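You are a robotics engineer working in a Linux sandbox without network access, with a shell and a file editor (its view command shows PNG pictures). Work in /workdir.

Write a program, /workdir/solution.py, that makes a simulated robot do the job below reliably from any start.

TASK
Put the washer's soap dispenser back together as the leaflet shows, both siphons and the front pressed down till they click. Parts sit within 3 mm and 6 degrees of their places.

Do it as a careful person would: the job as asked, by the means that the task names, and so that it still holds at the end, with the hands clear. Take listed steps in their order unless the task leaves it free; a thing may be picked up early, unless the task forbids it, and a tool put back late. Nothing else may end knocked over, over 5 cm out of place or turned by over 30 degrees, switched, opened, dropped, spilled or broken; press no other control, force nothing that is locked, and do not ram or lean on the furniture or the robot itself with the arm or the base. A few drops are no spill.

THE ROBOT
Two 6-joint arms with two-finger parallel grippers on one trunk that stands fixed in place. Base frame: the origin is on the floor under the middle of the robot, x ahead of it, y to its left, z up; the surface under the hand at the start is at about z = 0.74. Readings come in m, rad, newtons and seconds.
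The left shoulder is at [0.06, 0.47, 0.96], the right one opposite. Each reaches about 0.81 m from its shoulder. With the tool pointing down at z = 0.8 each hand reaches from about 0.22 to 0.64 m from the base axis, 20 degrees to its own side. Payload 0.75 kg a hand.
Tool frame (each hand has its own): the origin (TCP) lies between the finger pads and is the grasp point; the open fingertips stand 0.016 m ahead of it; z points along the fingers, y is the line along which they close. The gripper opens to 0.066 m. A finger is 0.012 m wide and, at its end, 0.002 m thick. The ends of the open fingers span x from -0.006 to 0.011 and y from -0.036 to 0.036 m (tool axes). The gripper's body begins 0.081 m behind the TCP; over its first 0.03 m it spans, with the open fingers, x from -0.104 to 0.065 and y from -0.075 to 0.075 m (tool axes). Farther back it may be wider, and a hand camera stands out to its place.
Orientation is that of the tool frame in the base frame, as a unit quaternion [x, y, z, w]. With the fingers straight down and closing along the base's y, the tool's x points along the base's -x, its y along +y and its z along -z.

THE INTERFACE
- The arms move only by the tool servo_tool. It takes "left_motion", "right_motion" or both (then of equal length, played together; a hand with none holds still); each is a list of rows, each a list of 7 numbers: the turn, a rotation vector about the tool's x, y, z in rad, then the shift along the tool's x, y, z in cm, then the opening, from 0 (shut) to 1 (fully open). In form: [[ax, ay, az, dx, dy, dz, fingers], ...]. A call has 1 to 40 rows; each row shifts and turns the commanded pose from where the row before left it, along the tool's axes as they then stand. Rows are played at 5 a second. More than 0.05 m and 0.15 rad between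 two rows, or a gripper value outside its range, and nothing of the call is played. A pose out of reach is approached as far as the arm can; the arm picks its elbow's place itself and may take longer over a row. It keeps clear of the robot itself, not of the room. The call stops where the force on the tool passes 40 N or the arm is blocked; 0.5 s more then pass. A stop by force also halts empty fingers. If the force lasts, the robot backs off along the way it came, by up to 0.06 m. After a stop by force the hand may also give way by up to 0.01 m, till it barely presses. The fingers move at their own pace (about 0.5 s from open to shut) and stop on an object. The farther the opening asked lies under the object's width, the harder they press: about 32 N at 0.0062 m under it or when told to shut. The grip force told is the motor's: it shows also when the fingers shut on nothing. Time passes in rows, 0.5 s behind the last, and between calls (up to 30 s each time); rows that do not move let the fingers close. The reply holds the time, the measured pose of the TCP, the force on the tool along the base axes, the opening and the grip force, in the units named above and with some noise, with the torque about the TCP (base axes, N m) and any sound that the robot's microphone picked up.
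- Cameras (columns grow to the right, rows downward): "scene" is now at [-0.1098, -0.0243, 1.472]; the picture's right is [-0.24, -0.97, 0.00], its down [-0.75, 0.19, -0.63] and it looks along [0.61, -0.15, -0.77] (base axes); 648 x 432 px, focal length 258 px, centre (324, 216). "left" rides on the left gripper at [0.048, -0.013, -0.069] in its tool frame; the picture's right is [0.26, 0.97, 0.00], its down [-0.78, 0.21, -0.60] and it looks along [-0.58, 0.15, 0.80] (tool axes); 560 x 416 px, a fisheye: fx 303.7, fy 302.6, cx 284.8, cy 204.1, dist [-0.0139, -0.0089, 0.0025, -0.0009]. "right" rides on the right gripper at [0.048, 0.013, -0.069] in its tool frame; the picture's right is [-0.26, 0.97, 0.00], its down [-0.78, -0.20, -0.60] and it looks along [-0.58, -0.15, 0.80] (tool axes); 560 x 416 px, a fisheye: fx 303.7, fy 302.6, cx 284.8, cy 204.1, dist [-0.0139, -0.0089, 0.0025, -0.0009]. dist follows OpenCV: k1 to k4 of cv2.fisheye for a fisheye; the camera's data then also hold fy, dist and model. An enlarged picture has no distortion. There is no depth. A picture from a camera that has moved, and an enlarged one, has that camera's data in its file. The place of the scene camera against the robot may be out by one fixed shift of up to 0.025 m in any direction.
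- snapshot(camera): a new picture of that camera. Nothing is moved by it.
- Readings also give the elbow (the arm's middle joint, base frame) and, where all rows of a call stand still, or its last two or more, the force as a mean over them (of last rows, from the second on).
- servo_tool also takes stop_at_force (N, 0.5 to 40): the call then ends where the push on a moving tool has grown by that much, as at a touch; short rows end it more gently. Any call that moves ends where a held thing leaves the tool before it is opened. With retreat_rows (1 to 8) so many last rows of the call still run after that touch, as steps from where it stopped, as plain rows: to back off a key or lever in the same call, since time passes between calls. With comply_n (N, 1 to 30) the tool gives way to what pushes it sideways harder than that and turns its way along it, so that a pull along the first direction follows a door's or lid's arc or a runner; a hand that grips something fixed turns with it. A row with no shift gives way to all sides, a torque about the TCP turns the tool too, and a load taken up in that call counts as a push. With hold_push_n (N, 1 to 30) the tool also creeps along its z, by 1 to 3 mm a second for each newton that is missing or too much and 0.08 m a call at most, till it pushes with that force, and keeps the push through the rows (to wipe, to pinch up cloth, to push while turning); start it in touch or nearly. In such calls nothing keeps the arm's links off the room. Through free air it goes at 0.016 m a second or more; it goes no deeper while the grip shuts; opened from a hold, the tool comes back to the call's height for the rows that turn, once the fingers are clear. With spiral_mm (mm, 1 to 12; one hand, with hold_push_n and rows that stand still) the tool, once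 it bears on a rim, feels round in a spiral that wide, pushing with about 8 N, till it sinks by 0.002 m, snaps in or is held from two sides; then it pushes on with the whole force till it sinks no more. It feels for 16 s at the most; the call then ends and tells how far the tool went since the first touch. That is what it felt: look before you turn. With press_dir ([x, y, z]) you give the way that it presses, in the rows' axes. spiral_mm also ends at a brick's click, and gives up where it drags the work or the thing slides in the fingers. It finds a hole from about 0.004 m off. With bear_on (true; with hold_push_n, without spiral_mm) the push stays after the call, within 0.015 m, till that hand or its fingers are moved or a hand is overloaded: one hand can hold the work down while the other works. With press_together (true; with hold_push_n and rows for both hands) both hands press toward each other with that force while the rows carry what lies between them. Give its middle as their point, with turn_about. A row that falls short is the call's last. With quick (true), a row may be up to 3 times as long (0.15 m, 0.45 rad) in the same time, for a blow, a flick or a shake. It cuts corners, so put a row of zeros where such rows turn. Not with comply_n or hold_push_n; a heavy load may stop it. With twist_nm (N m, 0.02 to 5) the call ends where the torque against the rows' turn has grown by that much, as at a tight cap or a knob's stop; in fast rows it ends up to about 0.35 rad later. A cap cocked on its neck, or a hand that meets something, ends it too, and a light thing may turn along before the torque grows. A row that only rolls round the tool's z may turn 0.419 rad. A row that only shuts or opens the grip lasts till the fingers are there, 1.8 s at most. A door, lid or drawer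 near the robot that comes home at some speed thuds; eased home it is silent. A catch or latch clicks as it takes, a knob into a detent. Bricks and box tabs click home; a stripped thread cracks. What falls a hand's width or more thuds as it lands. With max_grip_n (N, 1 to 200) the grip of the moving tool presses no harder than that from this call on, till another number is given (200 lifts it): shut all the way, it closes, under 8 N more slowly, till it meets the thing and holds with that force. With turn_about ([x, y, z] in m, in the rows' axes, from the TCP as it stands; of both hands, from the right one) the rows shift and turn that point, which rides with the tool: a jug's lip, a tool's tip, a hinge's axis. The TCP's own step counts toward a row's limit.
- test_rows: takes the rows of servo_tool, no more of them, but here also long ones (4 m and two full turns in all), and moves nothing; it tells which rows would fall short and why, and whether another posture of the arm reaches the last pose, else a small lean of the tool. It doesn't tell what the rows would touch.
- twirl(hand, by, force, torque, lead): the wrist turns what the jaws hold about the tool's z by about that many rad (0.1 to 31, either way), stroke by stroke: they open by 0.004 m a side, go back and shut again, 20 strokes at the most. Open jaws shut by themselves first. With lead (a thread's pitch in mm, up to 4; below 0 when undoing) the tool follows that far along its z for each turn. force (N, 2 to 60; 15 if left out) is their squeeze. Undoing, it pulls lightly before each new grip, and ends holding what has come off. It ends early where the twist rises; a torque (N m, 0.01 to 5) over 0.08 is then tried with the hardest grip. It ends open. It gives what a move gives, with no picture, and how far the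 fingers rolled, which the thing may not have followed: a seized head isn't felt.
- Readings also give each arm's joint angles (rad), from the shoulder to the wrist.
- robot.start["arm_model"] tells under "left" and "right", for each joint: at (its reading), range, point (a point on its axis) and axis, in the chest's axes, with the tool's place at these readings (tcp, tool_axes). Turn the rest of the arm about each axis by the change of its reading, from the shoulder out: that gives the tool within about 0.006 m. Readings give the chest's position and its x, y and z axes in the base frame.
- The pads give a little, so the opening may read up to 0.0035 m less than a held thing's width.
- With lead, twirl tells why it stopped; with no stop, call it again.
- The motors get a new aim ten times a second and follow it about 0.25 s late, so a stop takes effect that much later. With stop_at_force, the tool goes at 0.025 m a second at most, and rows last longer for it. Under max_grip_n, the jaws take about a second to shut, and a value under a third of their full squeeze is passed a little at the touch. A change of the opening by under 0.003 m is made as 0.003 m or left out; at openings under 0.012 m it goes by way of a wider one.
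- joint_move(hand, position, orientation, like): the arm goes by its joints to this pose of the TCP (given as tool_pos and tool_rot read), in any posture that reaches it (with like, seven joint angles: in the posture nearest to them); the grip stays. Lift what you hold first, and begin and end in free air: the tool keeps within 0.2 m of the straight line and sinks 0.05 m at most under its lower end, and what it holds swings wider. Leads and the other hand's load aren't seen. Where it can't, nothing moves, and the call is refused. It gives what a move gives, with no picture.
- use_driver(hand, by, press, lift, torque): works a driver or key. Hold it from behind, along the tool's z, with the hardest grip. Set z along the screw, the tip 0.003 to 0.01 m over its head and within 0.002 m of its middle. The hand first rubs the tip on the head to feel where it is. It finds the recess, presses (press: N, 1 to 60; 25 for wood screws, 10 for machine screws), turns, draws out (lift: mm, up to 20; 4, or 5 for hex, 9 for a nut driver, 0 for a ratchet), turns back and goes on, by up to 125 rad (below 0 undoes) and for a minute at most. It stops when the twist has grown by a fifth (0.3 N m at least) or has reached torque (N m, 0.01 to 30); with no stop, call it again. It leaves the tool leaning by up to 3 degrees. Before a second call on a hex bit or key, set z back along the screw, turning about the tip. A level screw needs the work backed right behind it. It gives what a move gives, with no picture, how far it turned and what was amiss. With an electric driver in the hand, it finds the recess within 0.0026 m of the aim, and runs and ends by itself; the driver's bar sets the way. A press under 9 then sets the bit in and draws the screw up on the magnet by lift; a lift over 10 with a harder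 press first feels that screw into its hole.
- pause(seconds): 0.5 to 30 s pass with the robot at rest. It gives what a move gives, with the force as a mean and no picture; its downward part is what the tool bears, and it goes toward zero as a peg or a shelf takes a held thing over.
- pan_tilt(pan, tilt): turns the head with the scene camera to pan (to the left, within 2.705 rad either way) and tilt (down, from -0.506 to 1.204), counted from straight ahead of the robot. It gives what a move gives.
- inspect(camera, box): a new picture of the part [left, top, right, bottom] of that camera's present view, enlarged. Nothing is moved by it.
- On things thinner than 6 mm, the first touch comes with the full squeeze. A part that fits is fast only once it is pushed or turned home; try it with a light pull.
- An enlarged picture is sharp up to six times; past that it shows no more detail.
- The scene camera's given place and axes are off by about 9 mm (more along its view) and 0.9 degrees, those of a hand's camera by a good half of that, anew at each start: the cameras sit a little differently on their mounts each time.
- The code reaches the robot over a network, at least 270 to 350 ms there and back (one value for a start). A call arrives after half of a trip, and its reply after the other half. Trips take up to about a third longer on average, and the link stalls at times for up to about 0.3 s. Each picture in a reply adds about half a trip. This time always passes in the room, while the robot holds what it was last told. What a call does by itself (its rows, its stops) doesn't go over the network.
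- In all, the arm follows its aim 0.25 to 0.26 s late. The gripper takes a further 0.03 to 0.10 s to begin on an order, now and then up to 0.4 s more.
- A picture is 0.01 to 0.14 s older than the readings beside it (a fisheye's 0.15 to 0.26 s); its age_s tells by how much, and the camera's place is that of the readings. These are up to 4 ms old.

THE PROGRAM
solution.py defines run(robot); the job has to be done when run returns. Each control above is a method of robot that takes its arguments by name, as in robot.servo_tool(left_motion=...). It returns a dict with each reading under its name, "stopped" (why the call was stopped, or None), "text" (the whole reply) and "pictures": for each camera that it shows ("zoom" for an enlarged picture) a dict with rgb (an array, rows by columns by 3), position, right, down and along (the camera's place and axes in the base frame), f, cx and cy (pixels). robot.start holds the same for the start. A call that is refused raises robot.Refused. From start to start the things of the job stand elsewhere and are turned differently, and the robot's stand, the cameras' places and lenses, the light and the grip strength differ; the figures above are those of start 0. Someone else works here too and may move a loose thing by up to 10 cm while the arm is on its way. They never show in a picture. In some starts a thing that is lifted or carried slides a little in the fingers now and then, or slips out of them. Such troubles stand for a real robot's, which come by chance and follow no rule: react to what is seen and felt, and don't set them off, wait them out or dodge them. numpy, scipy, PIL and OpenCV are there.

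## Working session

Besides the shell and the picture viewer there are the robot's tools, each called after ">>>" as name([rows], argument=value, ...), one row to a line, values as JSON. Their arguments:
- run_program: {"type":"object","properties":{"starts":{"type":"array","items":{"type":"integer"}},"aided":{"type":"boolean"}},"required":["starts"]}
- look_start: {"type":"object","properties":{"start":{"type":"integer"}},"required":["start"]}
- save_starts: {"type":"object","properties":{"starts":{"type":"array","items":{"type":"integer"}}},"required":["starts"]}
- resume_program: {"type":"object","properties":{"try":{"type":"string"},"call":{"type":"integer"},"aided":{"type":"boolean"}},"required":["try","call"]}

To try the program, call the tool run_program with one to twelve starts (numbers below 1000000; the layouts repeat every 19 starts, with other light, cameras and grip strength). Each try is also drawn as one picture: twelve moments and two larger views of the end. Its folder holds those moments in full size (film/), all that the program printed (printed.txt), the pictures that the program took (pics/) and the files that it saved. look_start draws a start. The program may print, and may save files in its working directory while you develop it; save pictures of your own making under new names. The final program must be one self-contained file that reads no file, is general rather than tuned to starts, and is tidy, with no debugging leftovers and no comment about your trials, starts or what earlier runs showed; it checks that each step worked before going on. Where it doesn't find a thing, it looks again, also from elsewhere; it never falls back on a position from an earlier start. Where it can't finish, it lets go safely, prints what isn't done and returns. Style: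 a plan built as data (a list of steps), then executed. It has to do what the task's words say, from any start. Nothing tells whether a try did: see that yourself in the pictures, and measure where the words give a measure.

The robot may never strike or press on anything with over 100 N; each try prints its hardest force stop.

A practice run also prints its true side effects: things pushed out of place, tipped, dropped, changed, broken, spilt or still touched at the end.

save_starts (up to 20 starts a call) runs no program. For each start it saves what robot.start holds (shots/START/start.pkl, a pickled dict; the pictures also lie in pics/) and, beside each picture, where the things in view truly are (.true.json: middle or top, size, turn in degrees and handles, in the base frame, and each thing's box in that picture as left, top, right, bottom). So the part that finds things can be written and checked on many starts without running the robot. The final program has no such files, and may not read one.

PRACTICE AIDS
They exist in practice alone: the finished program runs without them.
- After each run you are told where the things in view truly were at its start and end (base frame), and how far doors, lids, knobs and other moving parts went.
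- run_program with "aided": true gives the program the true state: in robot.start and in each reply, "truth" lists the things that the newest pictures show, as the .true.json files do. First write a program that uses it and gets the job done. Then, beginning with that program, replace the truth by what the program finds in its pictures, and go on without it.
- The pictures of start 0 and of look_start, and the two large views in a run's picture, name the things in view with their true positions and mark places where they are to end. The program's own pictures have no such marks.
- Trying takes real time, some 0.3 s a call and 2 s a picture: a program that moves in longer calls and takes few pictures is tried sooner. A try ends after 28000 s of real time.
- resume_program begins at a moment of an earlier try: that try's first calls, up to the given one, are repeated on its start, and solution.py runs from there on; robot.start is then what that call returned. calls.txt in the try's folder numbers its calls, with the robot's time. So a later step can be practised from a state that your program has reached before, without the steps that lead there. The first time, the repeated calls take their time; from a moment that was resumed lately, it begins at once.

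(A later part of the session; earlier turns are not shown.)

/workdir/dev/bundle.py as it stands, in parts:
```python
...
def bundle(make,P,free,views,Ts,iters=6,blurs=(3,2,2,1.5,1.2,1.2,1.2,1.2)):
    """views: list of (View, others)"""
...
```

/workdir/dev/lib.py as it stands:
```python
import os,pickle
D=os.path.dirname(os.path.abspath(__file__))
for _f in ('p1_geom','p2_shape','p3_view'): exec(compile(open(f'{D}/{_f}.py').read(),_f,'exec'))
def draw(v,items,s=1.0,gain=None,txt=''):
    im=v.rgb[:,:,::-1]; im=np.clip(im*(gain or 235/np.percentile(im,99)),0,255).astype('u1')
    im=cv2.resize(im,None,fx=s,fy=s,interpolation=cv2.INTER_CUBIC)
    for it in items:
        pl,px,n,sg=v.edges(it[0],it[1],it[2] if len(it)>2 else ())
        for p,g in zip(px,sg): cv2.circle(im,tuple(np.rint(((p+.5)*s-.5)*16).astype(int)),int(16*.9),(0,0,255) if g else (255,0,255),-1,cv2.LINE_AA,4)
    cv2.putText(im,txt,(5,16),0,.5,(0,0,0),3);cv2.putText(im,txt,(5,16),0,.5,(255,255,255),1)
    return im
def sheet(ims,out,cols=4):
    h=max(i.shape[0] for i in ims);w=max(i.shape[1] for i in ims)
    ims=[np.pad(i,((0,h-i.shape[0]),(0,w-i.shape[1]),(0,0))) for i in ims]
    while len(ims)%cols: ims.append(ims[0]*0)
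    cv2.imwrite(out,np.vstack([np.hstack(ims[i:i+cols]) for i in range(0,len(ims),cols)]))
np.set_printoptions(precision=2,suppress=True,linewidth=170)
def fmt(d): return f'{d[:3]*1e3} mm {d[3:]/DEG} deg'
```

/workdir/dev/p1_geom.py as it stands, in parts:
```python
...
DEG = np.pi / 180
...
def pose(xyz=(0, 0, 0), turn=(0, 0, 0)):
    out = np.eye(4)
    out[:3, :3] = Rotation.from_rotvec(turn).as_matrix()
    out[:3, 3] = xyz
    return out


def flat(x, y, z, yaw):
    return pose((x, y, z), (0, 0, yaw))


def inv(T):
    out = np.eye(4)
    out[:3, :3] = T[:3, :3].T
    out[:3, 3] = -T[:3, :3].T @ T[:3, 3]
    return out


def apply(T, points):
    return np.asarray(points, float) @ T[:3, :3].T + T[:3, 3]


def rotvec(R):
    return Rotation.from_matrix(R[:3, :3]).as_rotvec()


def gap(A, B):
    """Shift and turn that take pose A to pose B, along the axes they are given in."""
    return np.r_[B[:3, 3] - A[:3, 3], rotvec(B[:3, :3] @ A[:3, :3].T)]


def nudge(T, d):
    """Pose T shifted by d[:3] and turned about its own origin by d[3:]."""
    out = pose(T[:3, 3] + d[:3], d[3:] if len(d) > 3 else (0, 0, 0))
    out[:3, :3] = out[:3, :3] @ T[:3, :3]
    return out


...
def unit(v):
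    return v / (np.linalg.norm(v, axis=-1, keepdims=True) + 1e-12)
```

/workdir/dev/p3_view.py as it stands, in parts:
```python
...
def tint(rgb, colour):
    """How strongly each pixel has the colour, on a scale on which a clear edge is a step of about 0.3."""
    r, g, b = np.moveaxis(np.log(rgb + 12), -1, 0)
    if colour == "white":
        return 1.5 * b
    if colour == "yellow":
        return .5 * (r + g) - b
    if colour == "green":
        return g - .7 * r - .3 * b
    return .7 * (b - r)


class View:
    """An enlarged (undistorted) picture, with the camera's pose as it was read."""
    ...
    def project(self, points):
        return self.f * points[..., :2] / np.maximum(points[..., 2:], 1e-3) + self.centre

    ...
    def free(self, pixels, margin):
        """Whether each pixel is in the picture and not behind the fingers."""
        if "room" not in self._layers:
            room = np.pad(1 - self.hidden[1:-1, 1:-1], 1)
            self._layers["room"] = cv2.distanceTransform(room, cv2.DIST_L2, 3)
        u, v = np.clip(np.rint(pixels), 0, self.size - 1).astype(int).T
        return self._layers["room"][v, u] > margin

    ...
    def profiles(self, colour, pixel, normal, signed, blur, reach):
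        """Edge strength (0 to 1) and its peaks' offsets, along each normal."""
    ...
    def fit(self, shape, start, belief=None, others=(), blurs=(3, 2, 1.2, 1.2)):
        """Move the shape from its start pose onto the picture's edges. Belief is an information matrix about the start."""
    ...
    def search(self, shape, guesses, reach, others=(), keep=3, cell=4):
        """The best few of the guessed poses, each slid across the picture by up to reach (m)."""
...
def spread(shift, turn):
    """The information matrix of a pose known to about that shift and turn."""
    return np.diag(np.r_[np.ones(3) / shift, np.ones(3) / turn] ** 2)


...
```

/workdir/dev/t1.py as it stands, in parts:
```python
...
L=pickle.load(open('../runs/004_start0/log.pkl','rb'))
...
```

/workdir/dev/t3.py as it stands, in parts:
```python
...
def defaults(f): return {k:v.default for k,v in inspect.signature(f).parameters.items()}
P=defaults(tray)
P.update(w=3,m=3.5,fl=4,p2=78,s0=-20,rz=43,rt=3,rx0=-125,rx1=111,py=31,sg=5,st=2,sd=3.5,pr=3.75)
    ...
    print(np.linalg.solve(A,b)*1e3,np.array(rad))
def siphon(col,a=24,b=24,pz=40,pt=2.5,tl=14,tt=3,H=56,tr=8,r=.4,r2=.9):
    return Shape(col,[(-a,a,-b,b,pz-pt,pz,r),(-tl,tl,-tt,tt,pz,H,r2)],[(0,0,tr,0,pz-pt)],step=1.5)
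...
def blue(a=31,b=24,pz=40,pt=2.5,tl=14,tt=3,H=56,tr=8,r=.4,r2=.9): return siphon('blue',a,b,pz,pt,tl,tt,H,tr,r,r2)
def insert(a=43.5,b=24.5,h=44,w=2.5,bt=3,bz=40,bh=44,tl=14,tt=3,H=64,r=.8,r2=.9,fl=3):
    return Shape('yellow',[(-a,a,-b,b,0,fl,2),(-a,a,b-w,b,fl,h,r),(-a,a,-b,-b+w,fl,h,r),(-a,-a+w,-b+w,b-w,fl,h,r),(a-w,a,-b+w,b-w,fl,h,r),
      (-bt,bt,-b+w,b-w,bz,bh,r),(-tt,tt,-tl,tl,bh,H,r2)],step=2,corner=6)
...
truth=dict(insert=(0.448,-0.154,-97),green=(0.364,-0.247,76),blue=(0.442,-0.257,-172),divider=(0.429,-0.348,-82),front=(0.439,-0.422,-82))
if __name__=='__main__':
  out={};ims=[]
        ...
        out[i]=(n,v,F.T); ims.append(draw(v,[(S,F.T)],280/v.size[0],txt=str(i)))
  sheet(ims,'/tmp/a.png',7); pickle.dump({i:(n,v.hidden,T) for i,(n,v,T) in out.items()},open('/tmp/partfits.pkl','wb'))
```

View /tmp/a.png

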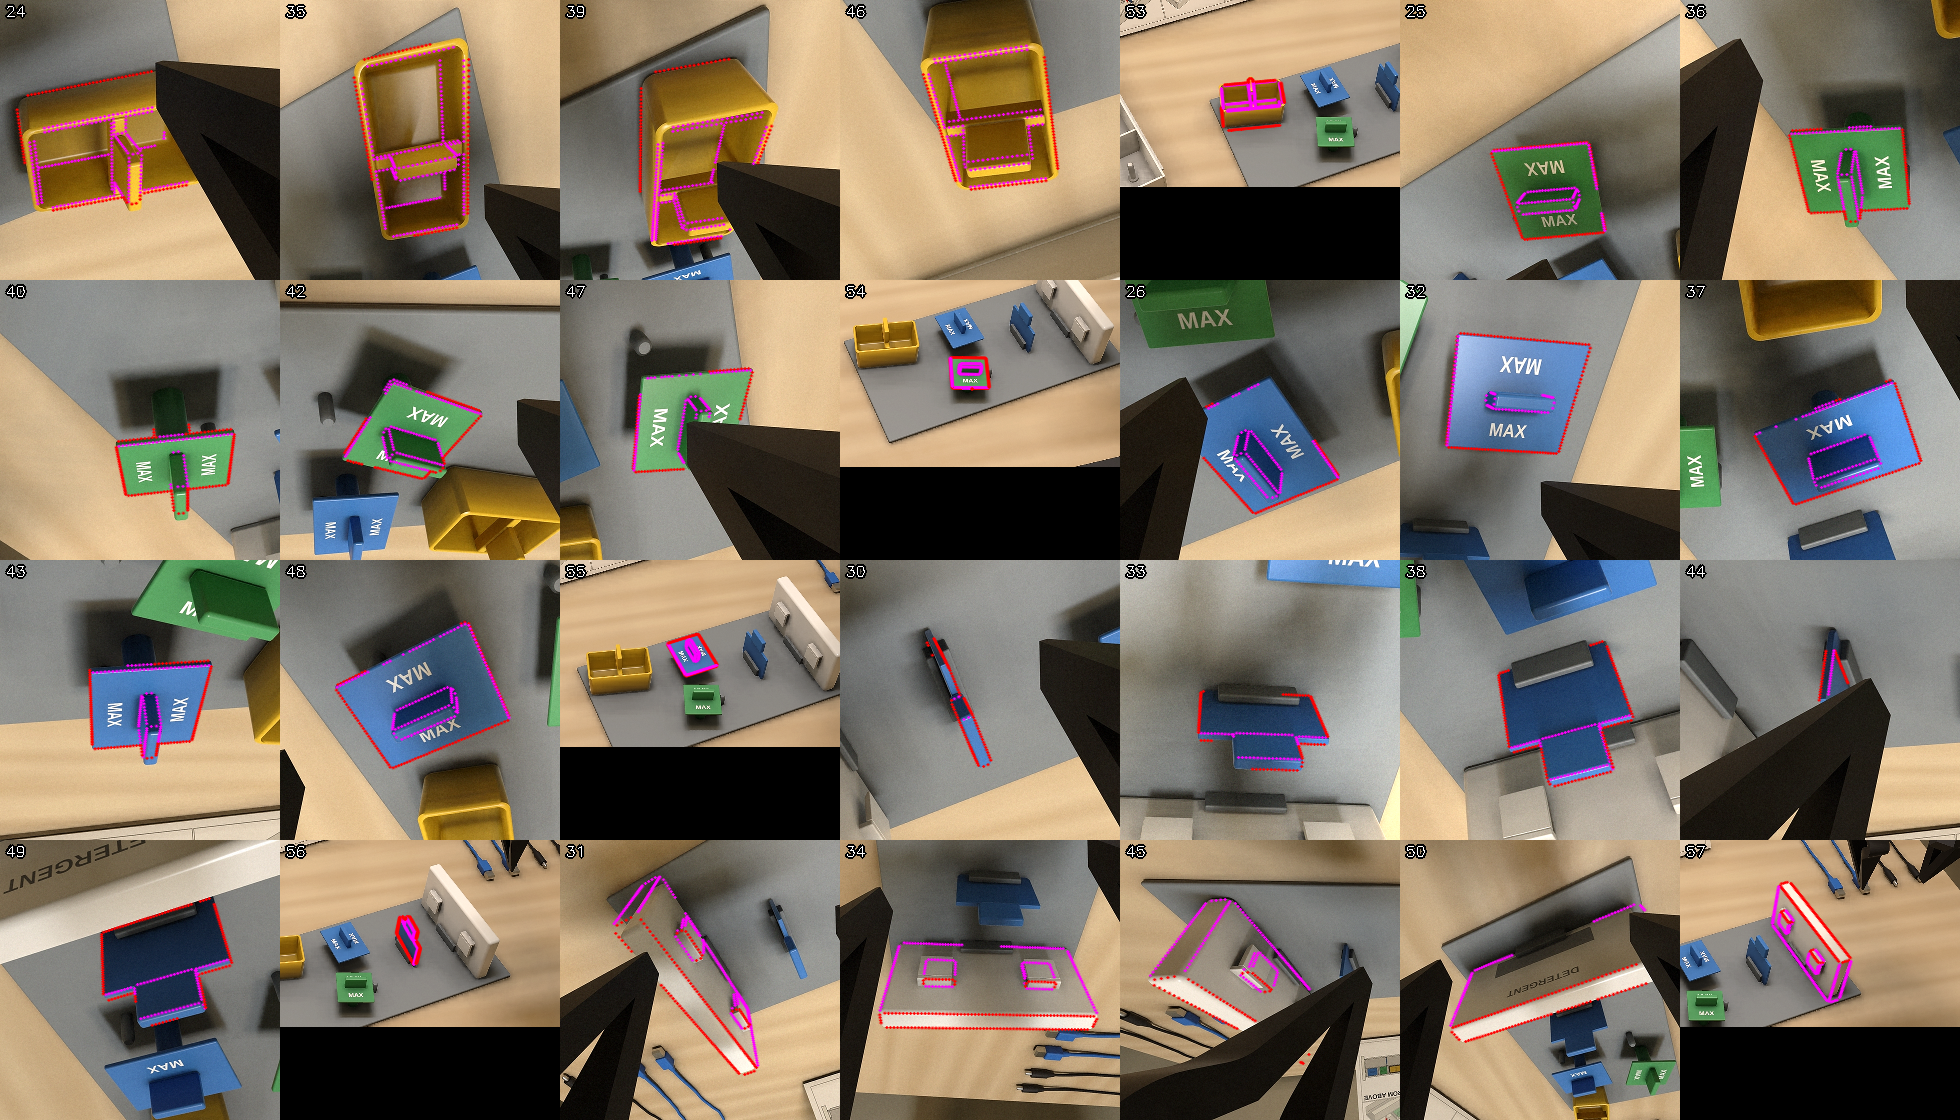

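```bash
cd /workdir/dev; cat > t4.py <<'E'
from t3m import *
R=pickle.load(open('/tmp/partfits.pkl','rb'))
ims=[]
for n,f,free,init,show in[('green',green,'a pt tl tt pz',dict(pz=38),(40,)),('blue',blue,'a pt tl tt pz',dict(pz=38),(37,)),('divider',divider,'t h tl tt H',{},(38,)),('insert',insert,'a w bt bh tl tt h tap',dict(h=43),(35,39)),('front',front,'x0 H hy hw hz0 hz1 hx',{},(34,))]:
    idx=[i for i in R if R[i][0]==n and i not in(44,49,45) and i<52]
    V=[];Ts=[]
    for i in idx:
        v=View(L[i]['pic']); v.hidden=R[i][1]; V.append(v); Ts.append(nudge(R[i][2],R[i][2][:3,2]*(.002 if 'pz' in init else 0)))
    P={**defaults(f),**init}
    P=bundle(f,P,free.split(),V,Ts,8,blurs=(4,4,3,2,2,1.5,1.2,1.2))
    for i in show: ims.append(draw(V[idx.index(i)],[(f(**P),Ts[idx.index(i)])],1,txt=str(i)))
sheet(ims,'/tmp/a.png',3)
E
python3 - <<'E'
s=open('t3.py').read()
a=s.index('P=defaults(tray)'); b=s.index('def siphon')
s=s[:a]+s[b:s.index("if __name__")]
s=s.replace("r2=.9,fl=3):","r2=.9,fl=3,tap=1):").replace("(-a,a,-b,b,0,fl,2)","(-a+tap,a-tap,-b+tap,b-tap,0,fl+3,2.5)").replace("(-a,a,b-w,b,fl,h,r),(-a,a,-b,-b+w,fl,h,r),(-a,-a+w,-b+w,b-w,fl,h,r),(a-w,a,-b+w,b-w,fl,h,r)","(-a,a,b-w,b,fl+3,h,r),(-a,a,-b,-b+w,fl+3,h,r),(-a,-a+w,-b+w,b-w,fl+3,h,r),(a-w,a,-b+w,b-w,fl+3,h,r)")
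open('t3m.py','w').write(s)
E
time python3 t4.py
```

```text
q 0.780 a=24.10(0.09) pt=2.08(0.12) tl=13.65(0.12) tt=2.93(0.05) pz=36.96(0.18)
q 0.832 a=31.08(0.09) pt=2.33(0.15) tl=13.83(0.09) tt=2.97(0.04) pz=36.90(0.17)
q 0.794 t=1.61(0.09) h=45.78(0.69) tl=13.78(0.10) tt=2.86(0.09) H=66.16(0.87)
q 0.645 a=43.85(0.11) w=2.74(0.06) bt=3.06(0.09) bh=40.62(0.21) tl=12.79(0.10) tt=3.09(0.07) h=40.85(0.11) tap=2.51(0.13)
q 0.662 x0=-6.05(0.16) H=83.17(0.66) hy=43.32(0.19) hw=13.25(0.17) hz0=30.49(0.65) hz1=58.39(0.64) hx=-13.95(0.26)
real	0m4.646s
user	0m4.534s
sys	0m0.291s
```

View /tmp/a.png

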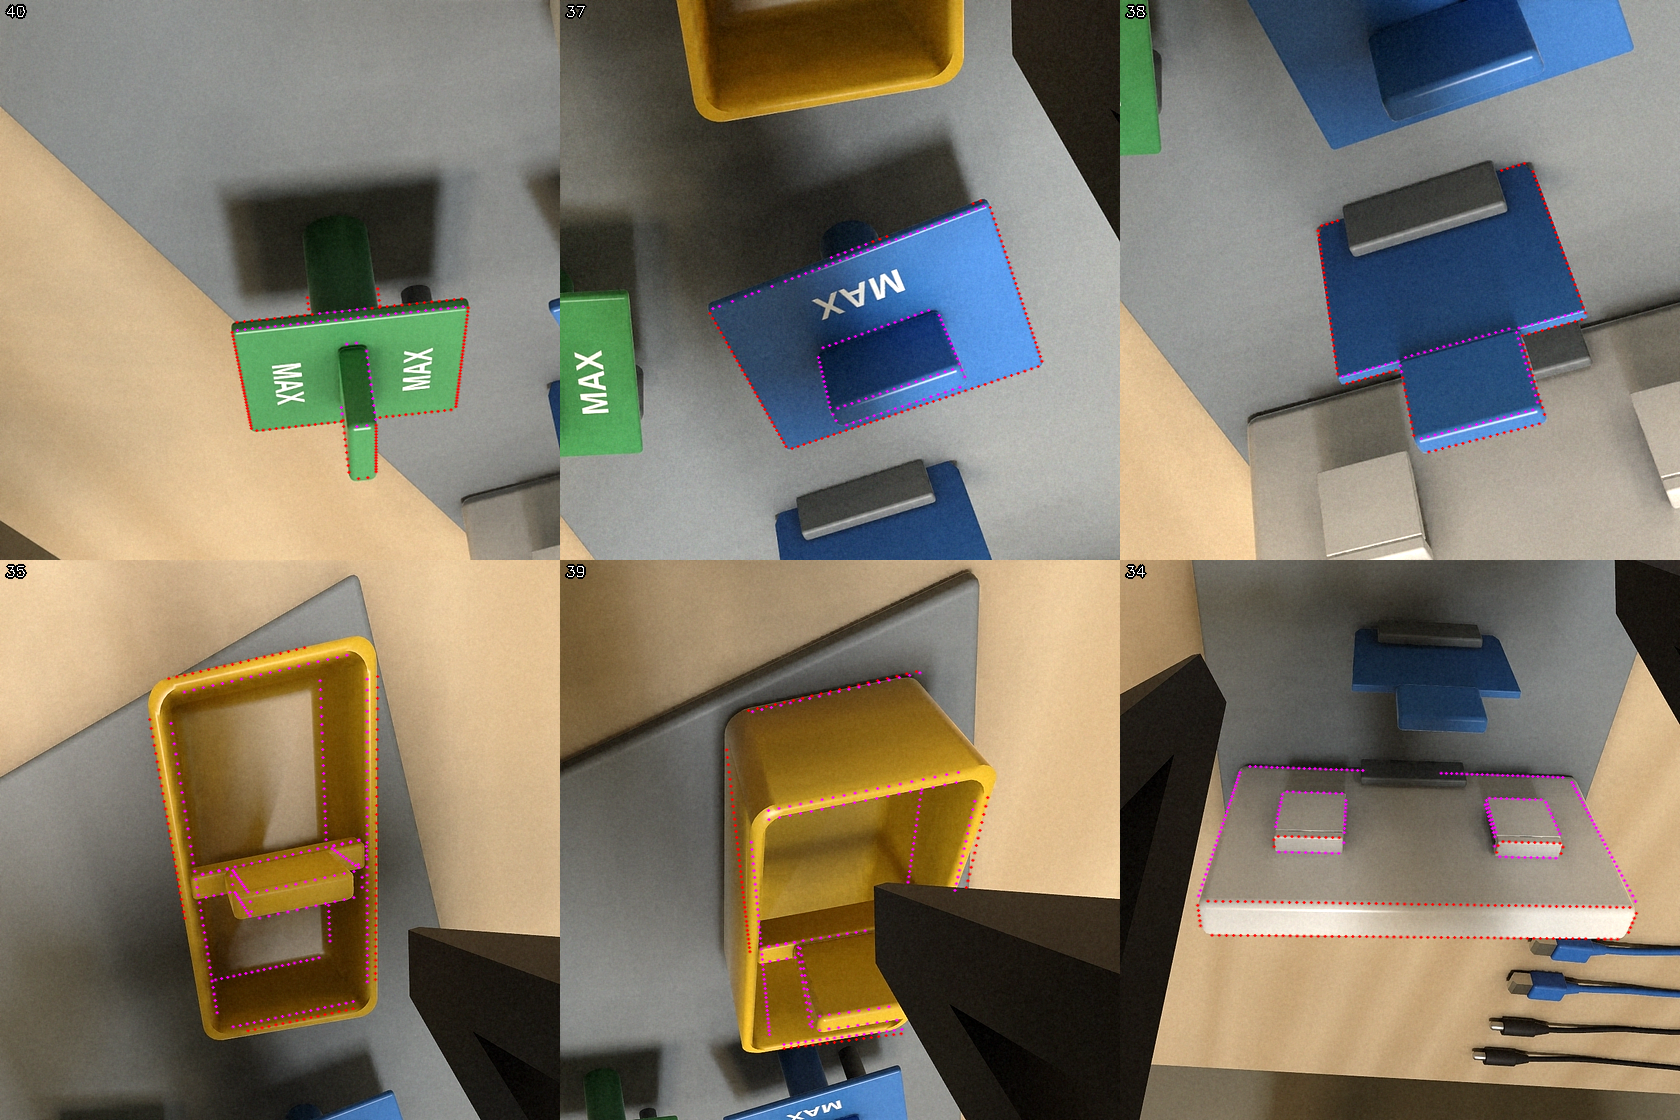

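```bash
cd /workdir/dev; cat > p4_chain.py <<'E'


# ---------------------------------------------------------------- arm kinematics

class Chain:
    """Forward and inverse kinematics of one arm, over the six joints that move."""

    def __init__(self, model, chest):
        self.used = [i for i, (low, high) in enumerate(model["range"]) if high > low]
        self.zero, self.limits, points, axes = (np.array(model[k])[self.used] for k in ("at", "range", "point", "axis"))
        self.points, self.axes = apply(chest, points), unit(axes @ chest[:3, :3].T)
        self.tool = chest @ pose(model["tcp"], Rotation.from_matrix(np.transpose(model["tool_axes"])).as_rotvec())
        self.shoulder = self.points[1]

    def forward(self, q):
        """The tool's pose and its Jacobian (shift of the TCP, then turn)."""
        turns = Rotation.from_rotvec(self.axes * (q - self.zero)[:, None]).as_matrix()
        R, shift, points, axes = np.eye(3), np.zeros(3), [], []
        for turn, point, axis in zip(turns, self.points, self.axes):
            points.append(R @ point + shift)
            axes.append(R @ axis)
            R = R @ turn
            shift = points[-1] - R @ point
        T = np.eye(4)
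        T[:3, :3], T[:3, 3] = R @ self.tool[:3, :3], R @ self.tool[:3, 3] + shift
        return T, np.vstack([np.cross(axes, T[:3, 3] - points).T, np.transpose(axes)])

    def inverse(self, T, q):
        """The joint angles near q that reach T, or None."""
        for _ in range(40):
            now, J = self.forward(q)
            miss = gap(now, T)
            if np.abs(miss).max() < 1e-5:
                return q
            step = J.T @ np.linalg.solve(J @ J.T + 1e-6 * np.eye(6), miss)
            q = q + step * min(1, .3 / np.abs(step).max())
        return None
E
sed -i "s/('p1_geom','p2_shape','p3_view')/('p1_geom','p2_shape','p3_view','p4_chain')/" lib.py
cat > /tmp/body.py <<'E'
import pickle
def rd(r,h): return pose(r[h+'_tool_pos'],Rotation.from_quat(r[h+'_tool_rot']).as_rotvec())
def down(p,yaw,pitch=0): return flat(*p,yaw*DEG)@np.diag([-1.,1,-1,1])@pose(turn=(0,pitch*DEG,0))
def run(robot):
    s=robot.start; cmd={h:rd(s,h) for h in('left','right')}; log=[]; pics=[]; last={}
    def go(h,T,g=1,still=2,**k):
        d=gap(cmd[h],T); n=int(max(1,np.ceil(np.linalg.norm(d[:3])/.03),np.ceil(np.linalg.norm(d[3:])/.12))); rows=[]
        for i in range(n):
            N=nudge(cmd[h],d/n); D=inv(cmd[h])@N; rows.append([*rotvec(D),*(D[:3,3]*100),g]); cmd[h]=N
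        r=robot.servo_tool(**{h+'_motion':np.array(rows+[[0]*6+[g]]*still).tolist()},**k)
        last.update(r); log.append((h,T,{k:v for k,v in r.items() if k!='pictures'}))
    def shot(h,box,tag):
        r=robot.inspect(camera=h,box=box); pics.append(dict(tag=tag,cam=h,pic=r['pictures']['zoom'],read=dict(last)))
    go('left',down([.3,.3,.92],-90)); go('right',down([.33,-.02,.95],90))
    for h in('left','right'):
        for g in(1,.7,.4,.1,0):
            go(h,cmd[h],g,5); shot(h,[110,70,450,410],'f')
            if g in(1,.4,0): shot(h,[190,90,370,270],'tip')
    go('left',down([.3,.2,.93],-90,-50)); go('right',down([.3,.0,.95],0),.4)
    shot('left',[130,50,430,350],'side')
    go('right',down([.3,.0,.95],90),.4)
    shot('left',[130,50,430,350],'side')
    go('left',down([.3,.35,1.0],0))
    rng=np.random.default_rng(0)
    for base in(down([.35,0,.9],90,-20),down([.38,-.3,.9],0)):
        go('right',base)
        for i in range(30):
            go('right',nudge(base,np.r_[rng.normal(size=3)*.006,rng.normal(size=3)*.02]),1,3)
    pickle.dump((log,pics,s['arm_model']),open('log.pkl','wb'))
E
cat p1_geom.py /tmp/body.py > ../solution.py
```

```text
(no output)
```

>>> run_program(starts=[0])

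```text
start 0: the program ran to its end; ended at 155 s after 96 calls; force stops 0; side effects: none; picture: runs/005_start0/film.png
truly, at the start (base frame, m): soap dispenser middle [0.447, 0.073, 0.765], turned -164.0 degrees; soap divider middle [0.429, -0.348, 0.778], turned -82.0 degrees; prewash insert middle [0.448, -0.154, 0.778], turned -97.0 degrees; bleach siphon middle [0.364, -0.247, 0.774], turned 76.0 degrees; softener siphon middle [0.442, -0.257, 0.774], turned -172.0 degrees; dispenser front middle [0.439, -0.422, 0.786], turned -82.0 degrees; draining board middle [0.421, -0.291, 0.752], turned -82.0 degrees; network plug middle [0.566, -0.538, 0.746], turned 90.0 degrees; dispenser leaflet middle [0.767, -0.15, 0.873], turned -81.0 degrees; network plug middle [0.566, -0.582, 0.746], turned 90.0 degrees; bottom letter boxes door middle [0.547, -0.706, 1.07], turned to 0.0 degrees (shut 0.0, open 105.0); power plug middle [0.568, -0.638, 0.745], turned 90.0 degrees
truly, at the end (base frame, m): soap dispenser middle [0.447, 0.073, 0.765], turned -164.0 degrees; soap divider middle [0.429, -0.348, 0.778], turned -82.0 degrees; prewash insert middle [0.448, -0.154, 0.778], turned -97.0 degrees; bleach siphon middle [0.364, -0.247, 0.774], turned 76.0 degrees; softener siphon middle [0.442, -0.257, 0.774], turned -172.0 degrees; dispenser front middle [0.439, -0.422, 0.786], turned -82.0 degrees; draining board middle [0.421, -0.291, 0.752], turned -82.0 degrees; network plug middle [0.566, -0.538, 0.746], turned 90.0 degrees; network plug middle [0.566, -0.582, 0.746], turned 90.0 degrees; teal t-shirt middle [0.63, 0.433, 0.781], its own corners (two of the hem, then the upper outer ends) [[0.694, 0.433, 0.746], [0.633, 0.43, 0.746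], [0.595, 0.527, 0.746], [0.68, 0.352, 0.746]], the middle of its top edge [0.555, 0.462, 0.751], 18% lying open; dispenser leaflet middle [0.767, -0.15, 0.873], turned -81.0 degrees; power plug middle [0.568, -0.638, 0.745], turned 90.0 degrees; blue network lead middle [0.698, -0.56, 0.743]
truly, parts that move: bottom letter boxes door turns from 0 (shut) to 105 (open) degrees: 0 at the start, 0 to 0 on the way, 0 at the end
```

```bash
cd /workdir/dev; cat > t5.py <<'E'
from lib import *
log,pics,am=pickle.load(open('../runs/005_start0/log.pkl','rb'))
def rd(r,h): return pose(r[h+'_tool_pos'],Rotation.from_quat(r[h+'_tool_rot']).as_rotvec())
ch=Chain(am['right'],pose((0,0,.96)))
rows=[]
for h,T,r in log:
    if h!='right': continue
    q=np.array(r['right_joint angles'])[ch.used]; Tm=rd(r,h)
    F,J=ch.forward(q); qm=ch.inverse(Tm,q); qc=ch.inverse(T,q)
    w=np.r_[r.get('right_mean force',r['right_contact_force']),r['right_torque']]
    rows.append(np.r_[gap(F,Tm),qc-qm,J.T@w,qm-q,qm])
A=np.array(rows)
print('fk err',A[:,:6].mean(0)*1e3,A[:,:6].std(0)*1e3,'qm-q',A[:,18:24].mean(0)*1e3,A[:,18:24].std(0)*1e3)
for sl in(slice(-61,-31),slice(-30,None)):
    for j in range(6):
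        x,y=A[sl,6+j],A[sl,12+j]; p=np.polyfit(x,y,1); dq=np.diff(A[:,24+j])[sl]
        print(j,'kp %.1f off %.3f res %.3f'%(-p[0],p[1],np.std(y-np.polyval(p,x))),'err when moved + %.1f(%.1f)  - %.1f(%.1f)'%(x[dq>.004].mean()*1e3,x[dq>.004].std()*1e3,x[dq<-.004].mean()*1e3,x[dq<-.004].std()*1e3))
ims=[]
for i,l in enumerate(pics):
    if i in(8,9,11,12,14,15,16,17):
        v=View(l['pic']); im=(255*(v.rgb[:,:,::-1]/255)**.5).astype('u1'); im=cv2.resize(im,(448,448)); cv2.putText(im,'%d %.4f'%(i,l['read'][l['cam']+'_width']),(5,20),0,.6,(0,0,255),2); ims.append(im)
sheet(ims,'/tmp/a.png')
E
python3 t5.py
```

```text
fk err [-0.1   0.01 -0.02 -0.04  0.11  0.2 ] [0.25 0.25 0.35 1.26 1.   1.1 ] qm-q [ 0.12 -0.05  0.15  0.03  0.04 -0.12] [0.72 0.99 1.36 1.16 1.45 1.36]
0 kp 61.6 off -0.131 res 0.405 err when moved + 1.8(1.4)  - -3.8(1.4)
1 kp -19.5 off 0.671 res 0.561 err when moved + 2.2(2.3)  - -23.5(2.2)
2 kp 248.0 off -0.331 res 1.381 err when moved + 6.8(3.9)  - -8.9(4.1)
3 kp -11.9 off -0.216 res 0.125 err when moved + 18.4(3.1)  - 15.0(3.4)
4 kp -76.3 off -0.182 res 1.794 err when moved + 1.9(4.4)  - -0.2(3.8)
5 kp 10.5 off -0.062 res 0.044 err when moved + 0.4(3.5)  - -11.0(4.3)
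0 kp 37.4 off -0.102 res 0.104 err when moved + 0.5(1.8)  - -4.8(1.4)
1 kp -6.4 off 0.118 res 0.519 err when moved + 10.8(1.9)  - -8.8(1.4)
2 kp 232.2 off -1.031 res 0.747 err when moved + 2.7(3.0)  - -12.8(2.6)
3 kp 5.4 off 0.028 res 0.125 err when moved + 3.7(2.4)  - 0.2(3.1)
4 kp -56.4 off -0.361 res 1.081 err when moved + 6.0(2.9)  - 2.7(3.2)
5 kp 8.6 off -0.034 res 0.059 err when moved + -0.6(4.4)  - -9.5(3.6)
```

View /tmp/a.png

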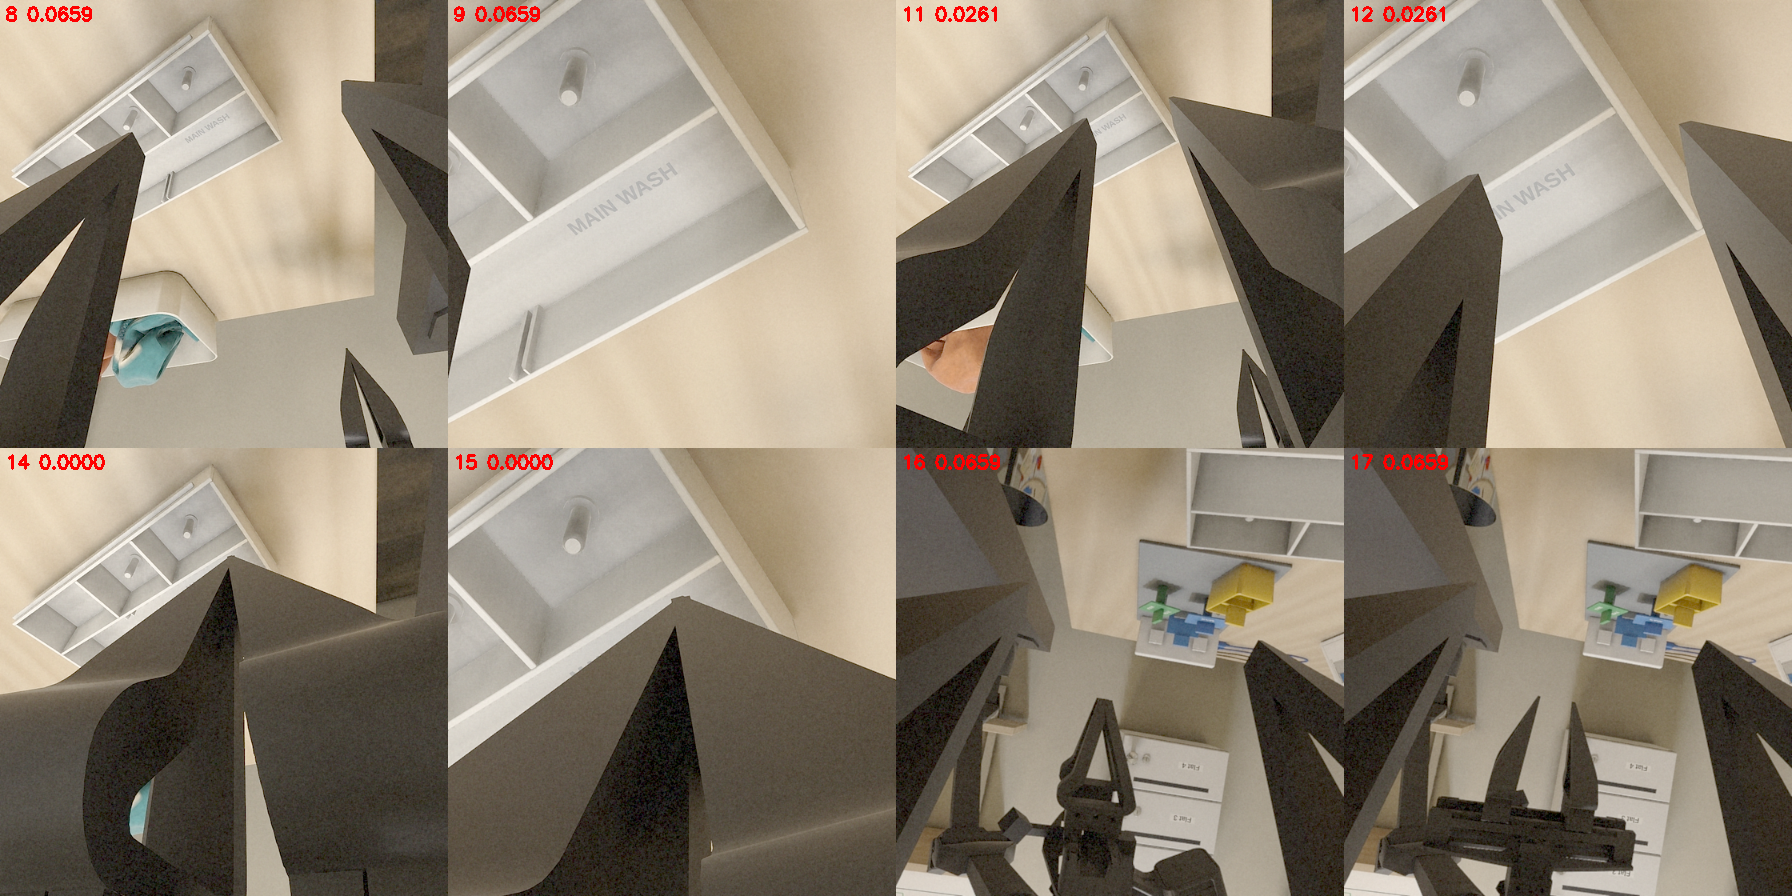

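```bash
cd /workdir/dev; cat >> p2_shape.py <<'E'


class Fingers:
    """The two wedge-shaped fingers at an opening, in the tool's frame."""

    colour = "black"
    middle = np.zeros(3)

    def __init__(self, width, tip=(-4, 4, 0, 1.5), root=(-12, 12, 0, 14)):
        self.width, self.tip, self.root = width, np.array(tip) * MM, np.array(root) * MM

    def ring(self, side, z, grow=0.0):
        """The four corners of a finger's cross-section."""
        x0, x1, y0, y1 = self.tip + (self.root - self.tip) * (16 * MM - z) / (36 * MM) + grow * np.array([-1, 1, -1, 1])
        return np.array([[x, side * (self.width / 2 + y), z] for x, y in ((x0, y0), (x1, y0), (x1, y1), (x0, y1))])

    def hulls(self, grow):
        return [np.vstack([self.ring(side, 16 * MM + grow, grow), self.ring(side, -20 * MM, grow),
                           self.ring(side, -50 * MM, grow + 2 * MM)]) for side in (1, -1)]

    def edges(self, eye, every=1):
        rows = []
        for side in (1, -1):
            tip, root = self.ring(side, 16 * MM), self.ring(side, -12 * MM)
            corners = np.vstack([tip, root])
            for a, b in [(tip[k], end[j]) for k in range(4) for end, j in ((root, k), (tip, k - 1))]:
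                normal = unit(np.cross(b - a, eye - a))
                heights = (corners - a) @ normal
                if heights.min() > -1e-6 or heights.max() < 1e-6:
                    count = int(np.linalg.norm(b - a) / (.6 * MM))
                    for s in (np.arange(1, count - 1) + .5) / count:
                        rows.append([*(a + s * (b - a)), *unit(b - a), *(normal * np.sign(heights.mean()))])
        rows = np.array(rows)[::every]
        return rows[:, :3], rows[:, 3:6], rows[:, 6:], np.ones(len(rows), bool)
E
python3 - <<'E'
s=open('p3_view.py').read()
s=s.replace('''    if colour == "yellow":''','''    if colour == "black":
        return -.1 * (r + g + b)
    if colour == "yellow":''')
open('p3_view.py','w').write(s)
E
cat > t6.py <<'E'
from lib import *
from scipy.optimize import least_squares
log,pics,am=pickle.load(open('../runs/005_start0/log.pkl','rb'))
def rd(r,h): return pose(r[h+'_tool_pos'],Rotation.from_quat(r[h+'_tool_rot']).as_rotvec())
sel=[l for l in pics if l['tag'] in('f','tip') and l['read'][l['cam']+'_width']>.02]
V=[View(l['pic']) for l in sel]
E0={l['cam']:inv(v.camera)@rd(l['read'],l['cam']) for l,v in zip(sel,V)}
x=np.r_[-4,4,0,1.5,-12,12,0,14,np.zeros(12)]; x0=x.copy()
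def mk(x,l): 
    d=x[8:14] if l['cam']=='left' else x[14:]
    return Fingers(l['read'][l['cam']+'_width'],x[:4],x[4:8]),E0[l['cam']]@pose(d[:3]*MM,d[3:]*DEG)
for h,o in(('left',8),('right',14)):
    i=[k for k,l in enumerate(sel) if l['cam']==h][0]; S,T=mk(x,sel[i]); F=V[i].fit(S,V[i].search(S,[T],.012)[0],spread(.005,.003),blurs=(6,4,3,2)); x[o:o+3]=(inv(E0[h])@F.T)[:3,3]*1e3
from scipy.spatial import cKDTree
sig=np.r_[3,3,.3,2,8,8,2,8,5,5,5,.3,.3,.3,5,5,5,.3,.3,.3]
for blur in(8,8,6,6,4,4,3,3,2,2,1.5,1.2,1.2,1.2):
    H=np.diag(1/sig**2); g=H@(x0-x)
    a=np.zeros(20);a[:2]=1;H=H+np.outer(a,a)*1e3;g=g-a*1e3*(a@x)
    for l,v in zip(sel,V):
        S,T=mk(x,l); pl,px,n,sg=v.edges(S,T,margin=2*blur+1); B=[]
        if len(pl)<5: continue
        for k in range(20):
            S2,T2=mk(x+np.eye(20)[k]*1e-4,l); pl2,px2,_,_=v.edges(S2,T2,margin=2*blur+1); dd,j=cKDTree(pl2).query(pl); B.append(np.where(dd<1e-6,((px2[j]-px)*n).sum(1)/1e-4,0))
        B=np.array(B).T; st,wh=v.profiles('black',px,n,sg,blur,7); w=st*np.exp(-.5*(wh/(blur*2.5))**2); w/=(w.sum(1,keepdims=True)+.25)*4*blur**2
        H=H+B.T@(B*w.sum(1)[:,None]); g=g+B.T@(w*wh).sum(1)
    x=x+np.linalg.solve(H,g)
print(x[:4],x[4:8],x[8:14],x[14:],np.sqrt(np.diag(np.linalg.inv(H))))
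ims=[]
for l in [sel[0],sel[4],pics[8],pics[12],pics[13],pics[14]]:
    v=View(l['pic']); S,T=mk(x,l); im=draw(v,[(S,T)],.9)
    for hl in S.hulls(.0007): cv2.polylines(im,[cv2.convexHull((v.project(apply(T,hl))*.9).astype(np.int32))],True,(0,255,0),1)
    ims.append(im)
sheet(ims,'/tmp/a.png',3)
E
time python3 t6.py
```

```text
[-4.83  4.83 -0.18  1.83] [-17.89  11.89   3.5   17.96] [ 0.14  5.22  5.88 -0.39  0.1  -0.12] [ 7.02  1.8  -5.85  0.13 -0.12  0.01] [0.08 0.08 0.05 0.23 0.5  0.34 0.14 0.64 0.14 0.06 0.24 0.16 0.24 0.12 0.14 0.05 0.23 0.14 0.24 0.11]
real	0m11.450s
user	0m11.158s
sys	0m0.435s
```

View /tmp/a.png

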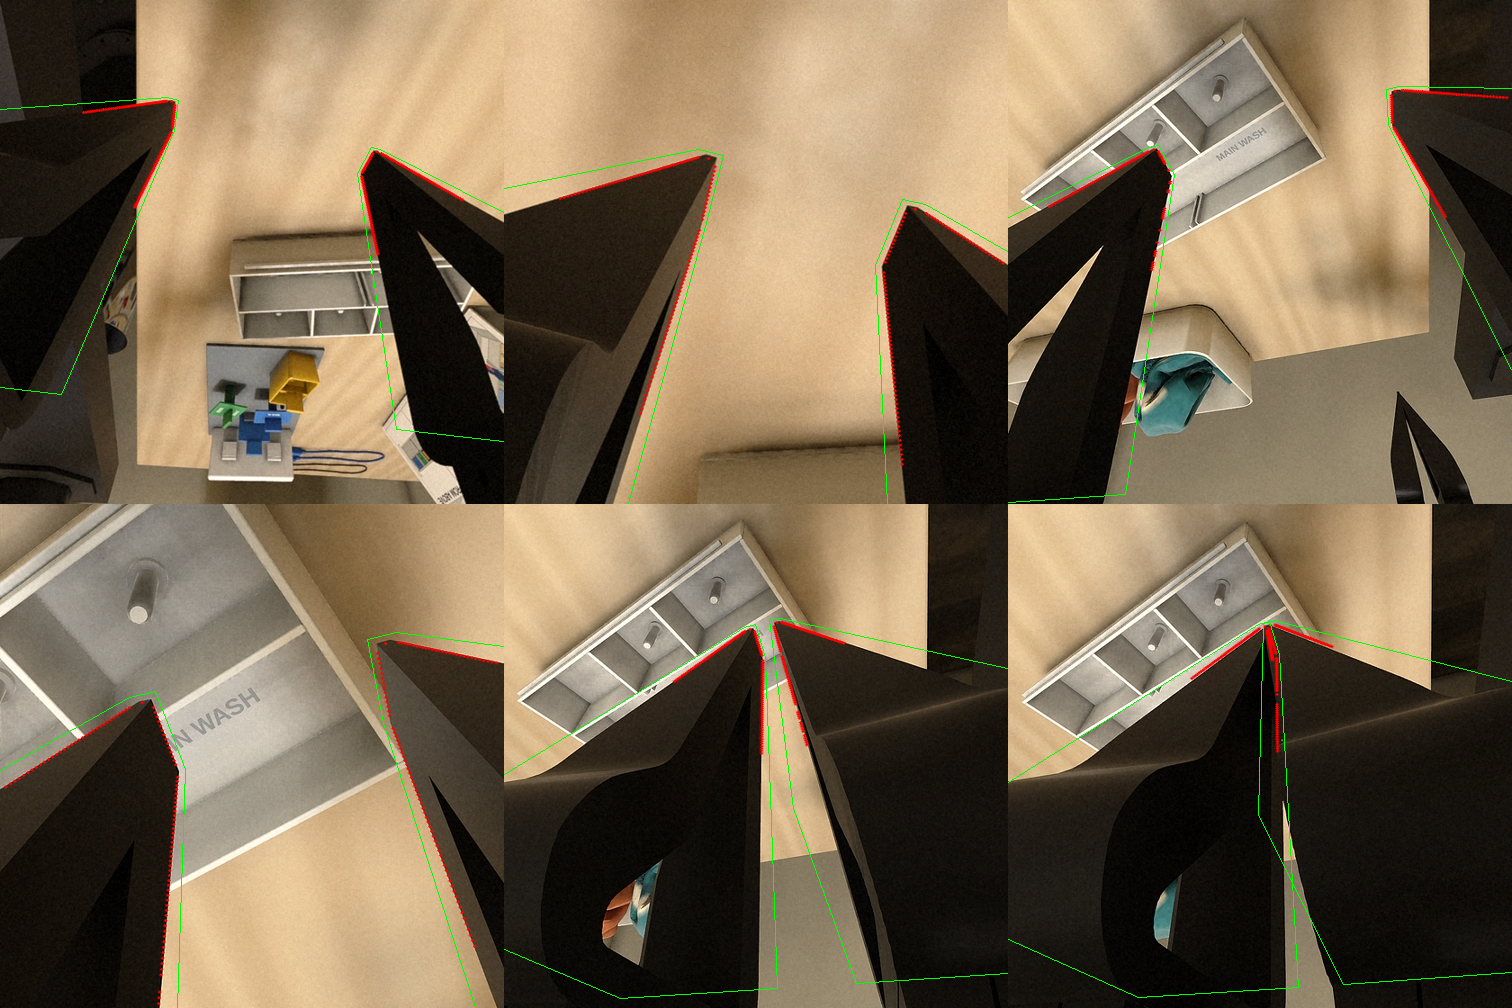

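```bash
cd /workdir/dev; sed -i 's/tip=(-4, 4, 0, 1.5), root=(-12, 12, 0, 14)/tip=(-4.8, 4.8, -.2, 1.8), root=(-17.9, 11.9, 3.5, 18)/' p2_shape.py
cat >> lib.py <<'E'
def rd(r,h): return pose(r[h+'_tool_pos'],Rotation.from_quat(r[h+'_tool_rot']).as_rotvec())
def unfish(c,f=450,n=560):
    u,v=np.meshgrid(np.arange(n),np.arange(n)); x=(u+.5-n/2)/f; y=(v+.5-n/2)/f; r=np.hypot(x,y); t=np.arctan(r); k=c['dist']; td=t*(1+k[0]*t**2+k[1]*t**4+k[2]*t**6+k[3]*t**8)
    im=cv2.remap(c['rgb'],(c['cx']-.5+c['f']*td*x/r).astype('f4'),(c['cy']-.5+c['fy']*td*y/r).astype('f4'),cv2.INTER_CUBIC)
    return {**c,'rgb':im,'f':f,'cx':n/2,'cy':n/2}
E
cat > t7.py <<'E'
from lib import *
D={'left':[],'right':[]}
for s in range(19):
    d=pickle.load(open(f'../shots/{s}/start.pkl','rb')); o=''
    for h in D:
        v=View(unfish(d['pictures'][h])); T=inv(v.camera)@rd(d,h); S=Fingers(d[h+'_width'])
        C=v.search(S,[nudge(T,np.array([0,0,z])) for z in np.arange(-.012,.0121,.004)],.016,keep=4)
        F=max((v.fit(S,c,spread(.005,.3*DEG),blurs=(4,3,2,1.2)) for c in C),key=lambda f:f.merit)
        e=inv(T)@F.T; g=np.r_[e[:3,3]*1e3,rotvec(e)/DEG]; o+=f' {F.quality:.2f} {g} f={d["pictures"][h]["f"]}'
        if F.quality>.6: D[h].append(g)
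    if s<8: print(s,o)
for h in D: print(h,len(D[h]),np.mean(D[h],0),np.std(D[h],0),np.abs(D[h]).max(0))
E
time python3 t7.py
```

```text
0  0.81 [-0.31  4.35  5.32 -0.02  0.1  -0.01] f=303.7 0.88 [ 6.42  2.25 -6.55  0.07 -0.08  0.03] f=303.7
1  0.81 [ 4.86 -0.14  3.32  0.27  0.01 -0.27] f=303.7 0.74 [ 4.99  0.99 -6.97 -0.01 -0.01  0.33] f=303.7
2  0.82 [ 2.49  3.75 -2.    0.24  0.03 -0.23] f=303.7 0.85 [ 9.86  3.92 -6.42 -0.33  0.09 -0.07] f=303.7
3  0.85 [12.8  -0.03 -4.22  0.13 -0.03 -0.03] f=303.7 0.82 [ 2.93 -2.91 -3.68 -0.15 -0.08  0.06] f=303.7
4  0.81 [ 3.67  0.69  1.07  0.01 -0.03  0.  ] f=303.7 0.83 [ 3.18  6.04 -0.5  -0.27 -0.02  0.08] f=303.7
5  0.75 [ 2.41 -3.45  1.7  -0.15 -0.07  0.27] f=303.7 0.80 [ 8.4   4.02 -1.62 -0.02 -0.01  0.11] f=303.7
6  0.86 [ 0.17  1.   -6.71  0.06  0.12  0.16] f=303.7 0.82 [ 2.   -0.32  3.74 -0.03  0.02 -0.21] f=303.7
7  0.87 [ 7.25 -6.6   0.5   0.25  0.1  -0.13] f=303.7 0.82 [-0.06  0.5   2.13 -0.1   0.08 -0.08] f=303.7
left 19 [ 5.39 -0.54 -2.14  0.07  0.03 -0.02] [3.9  2.72 4.58 0.14 0.1  0.21] [13.37  6.6  10.91  0.28  0.24  0.36]
right 19 [ 3.83  1.59 -1.49 -0.12 -0.02  0.04] [4.74 2.51 4.42 0.13 0.08 0.18] [11.59  6.04 10.16  0.39  0.18  0.43]
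real	0m7.445s
user	0m7.414s
sys	0m0.232s
```

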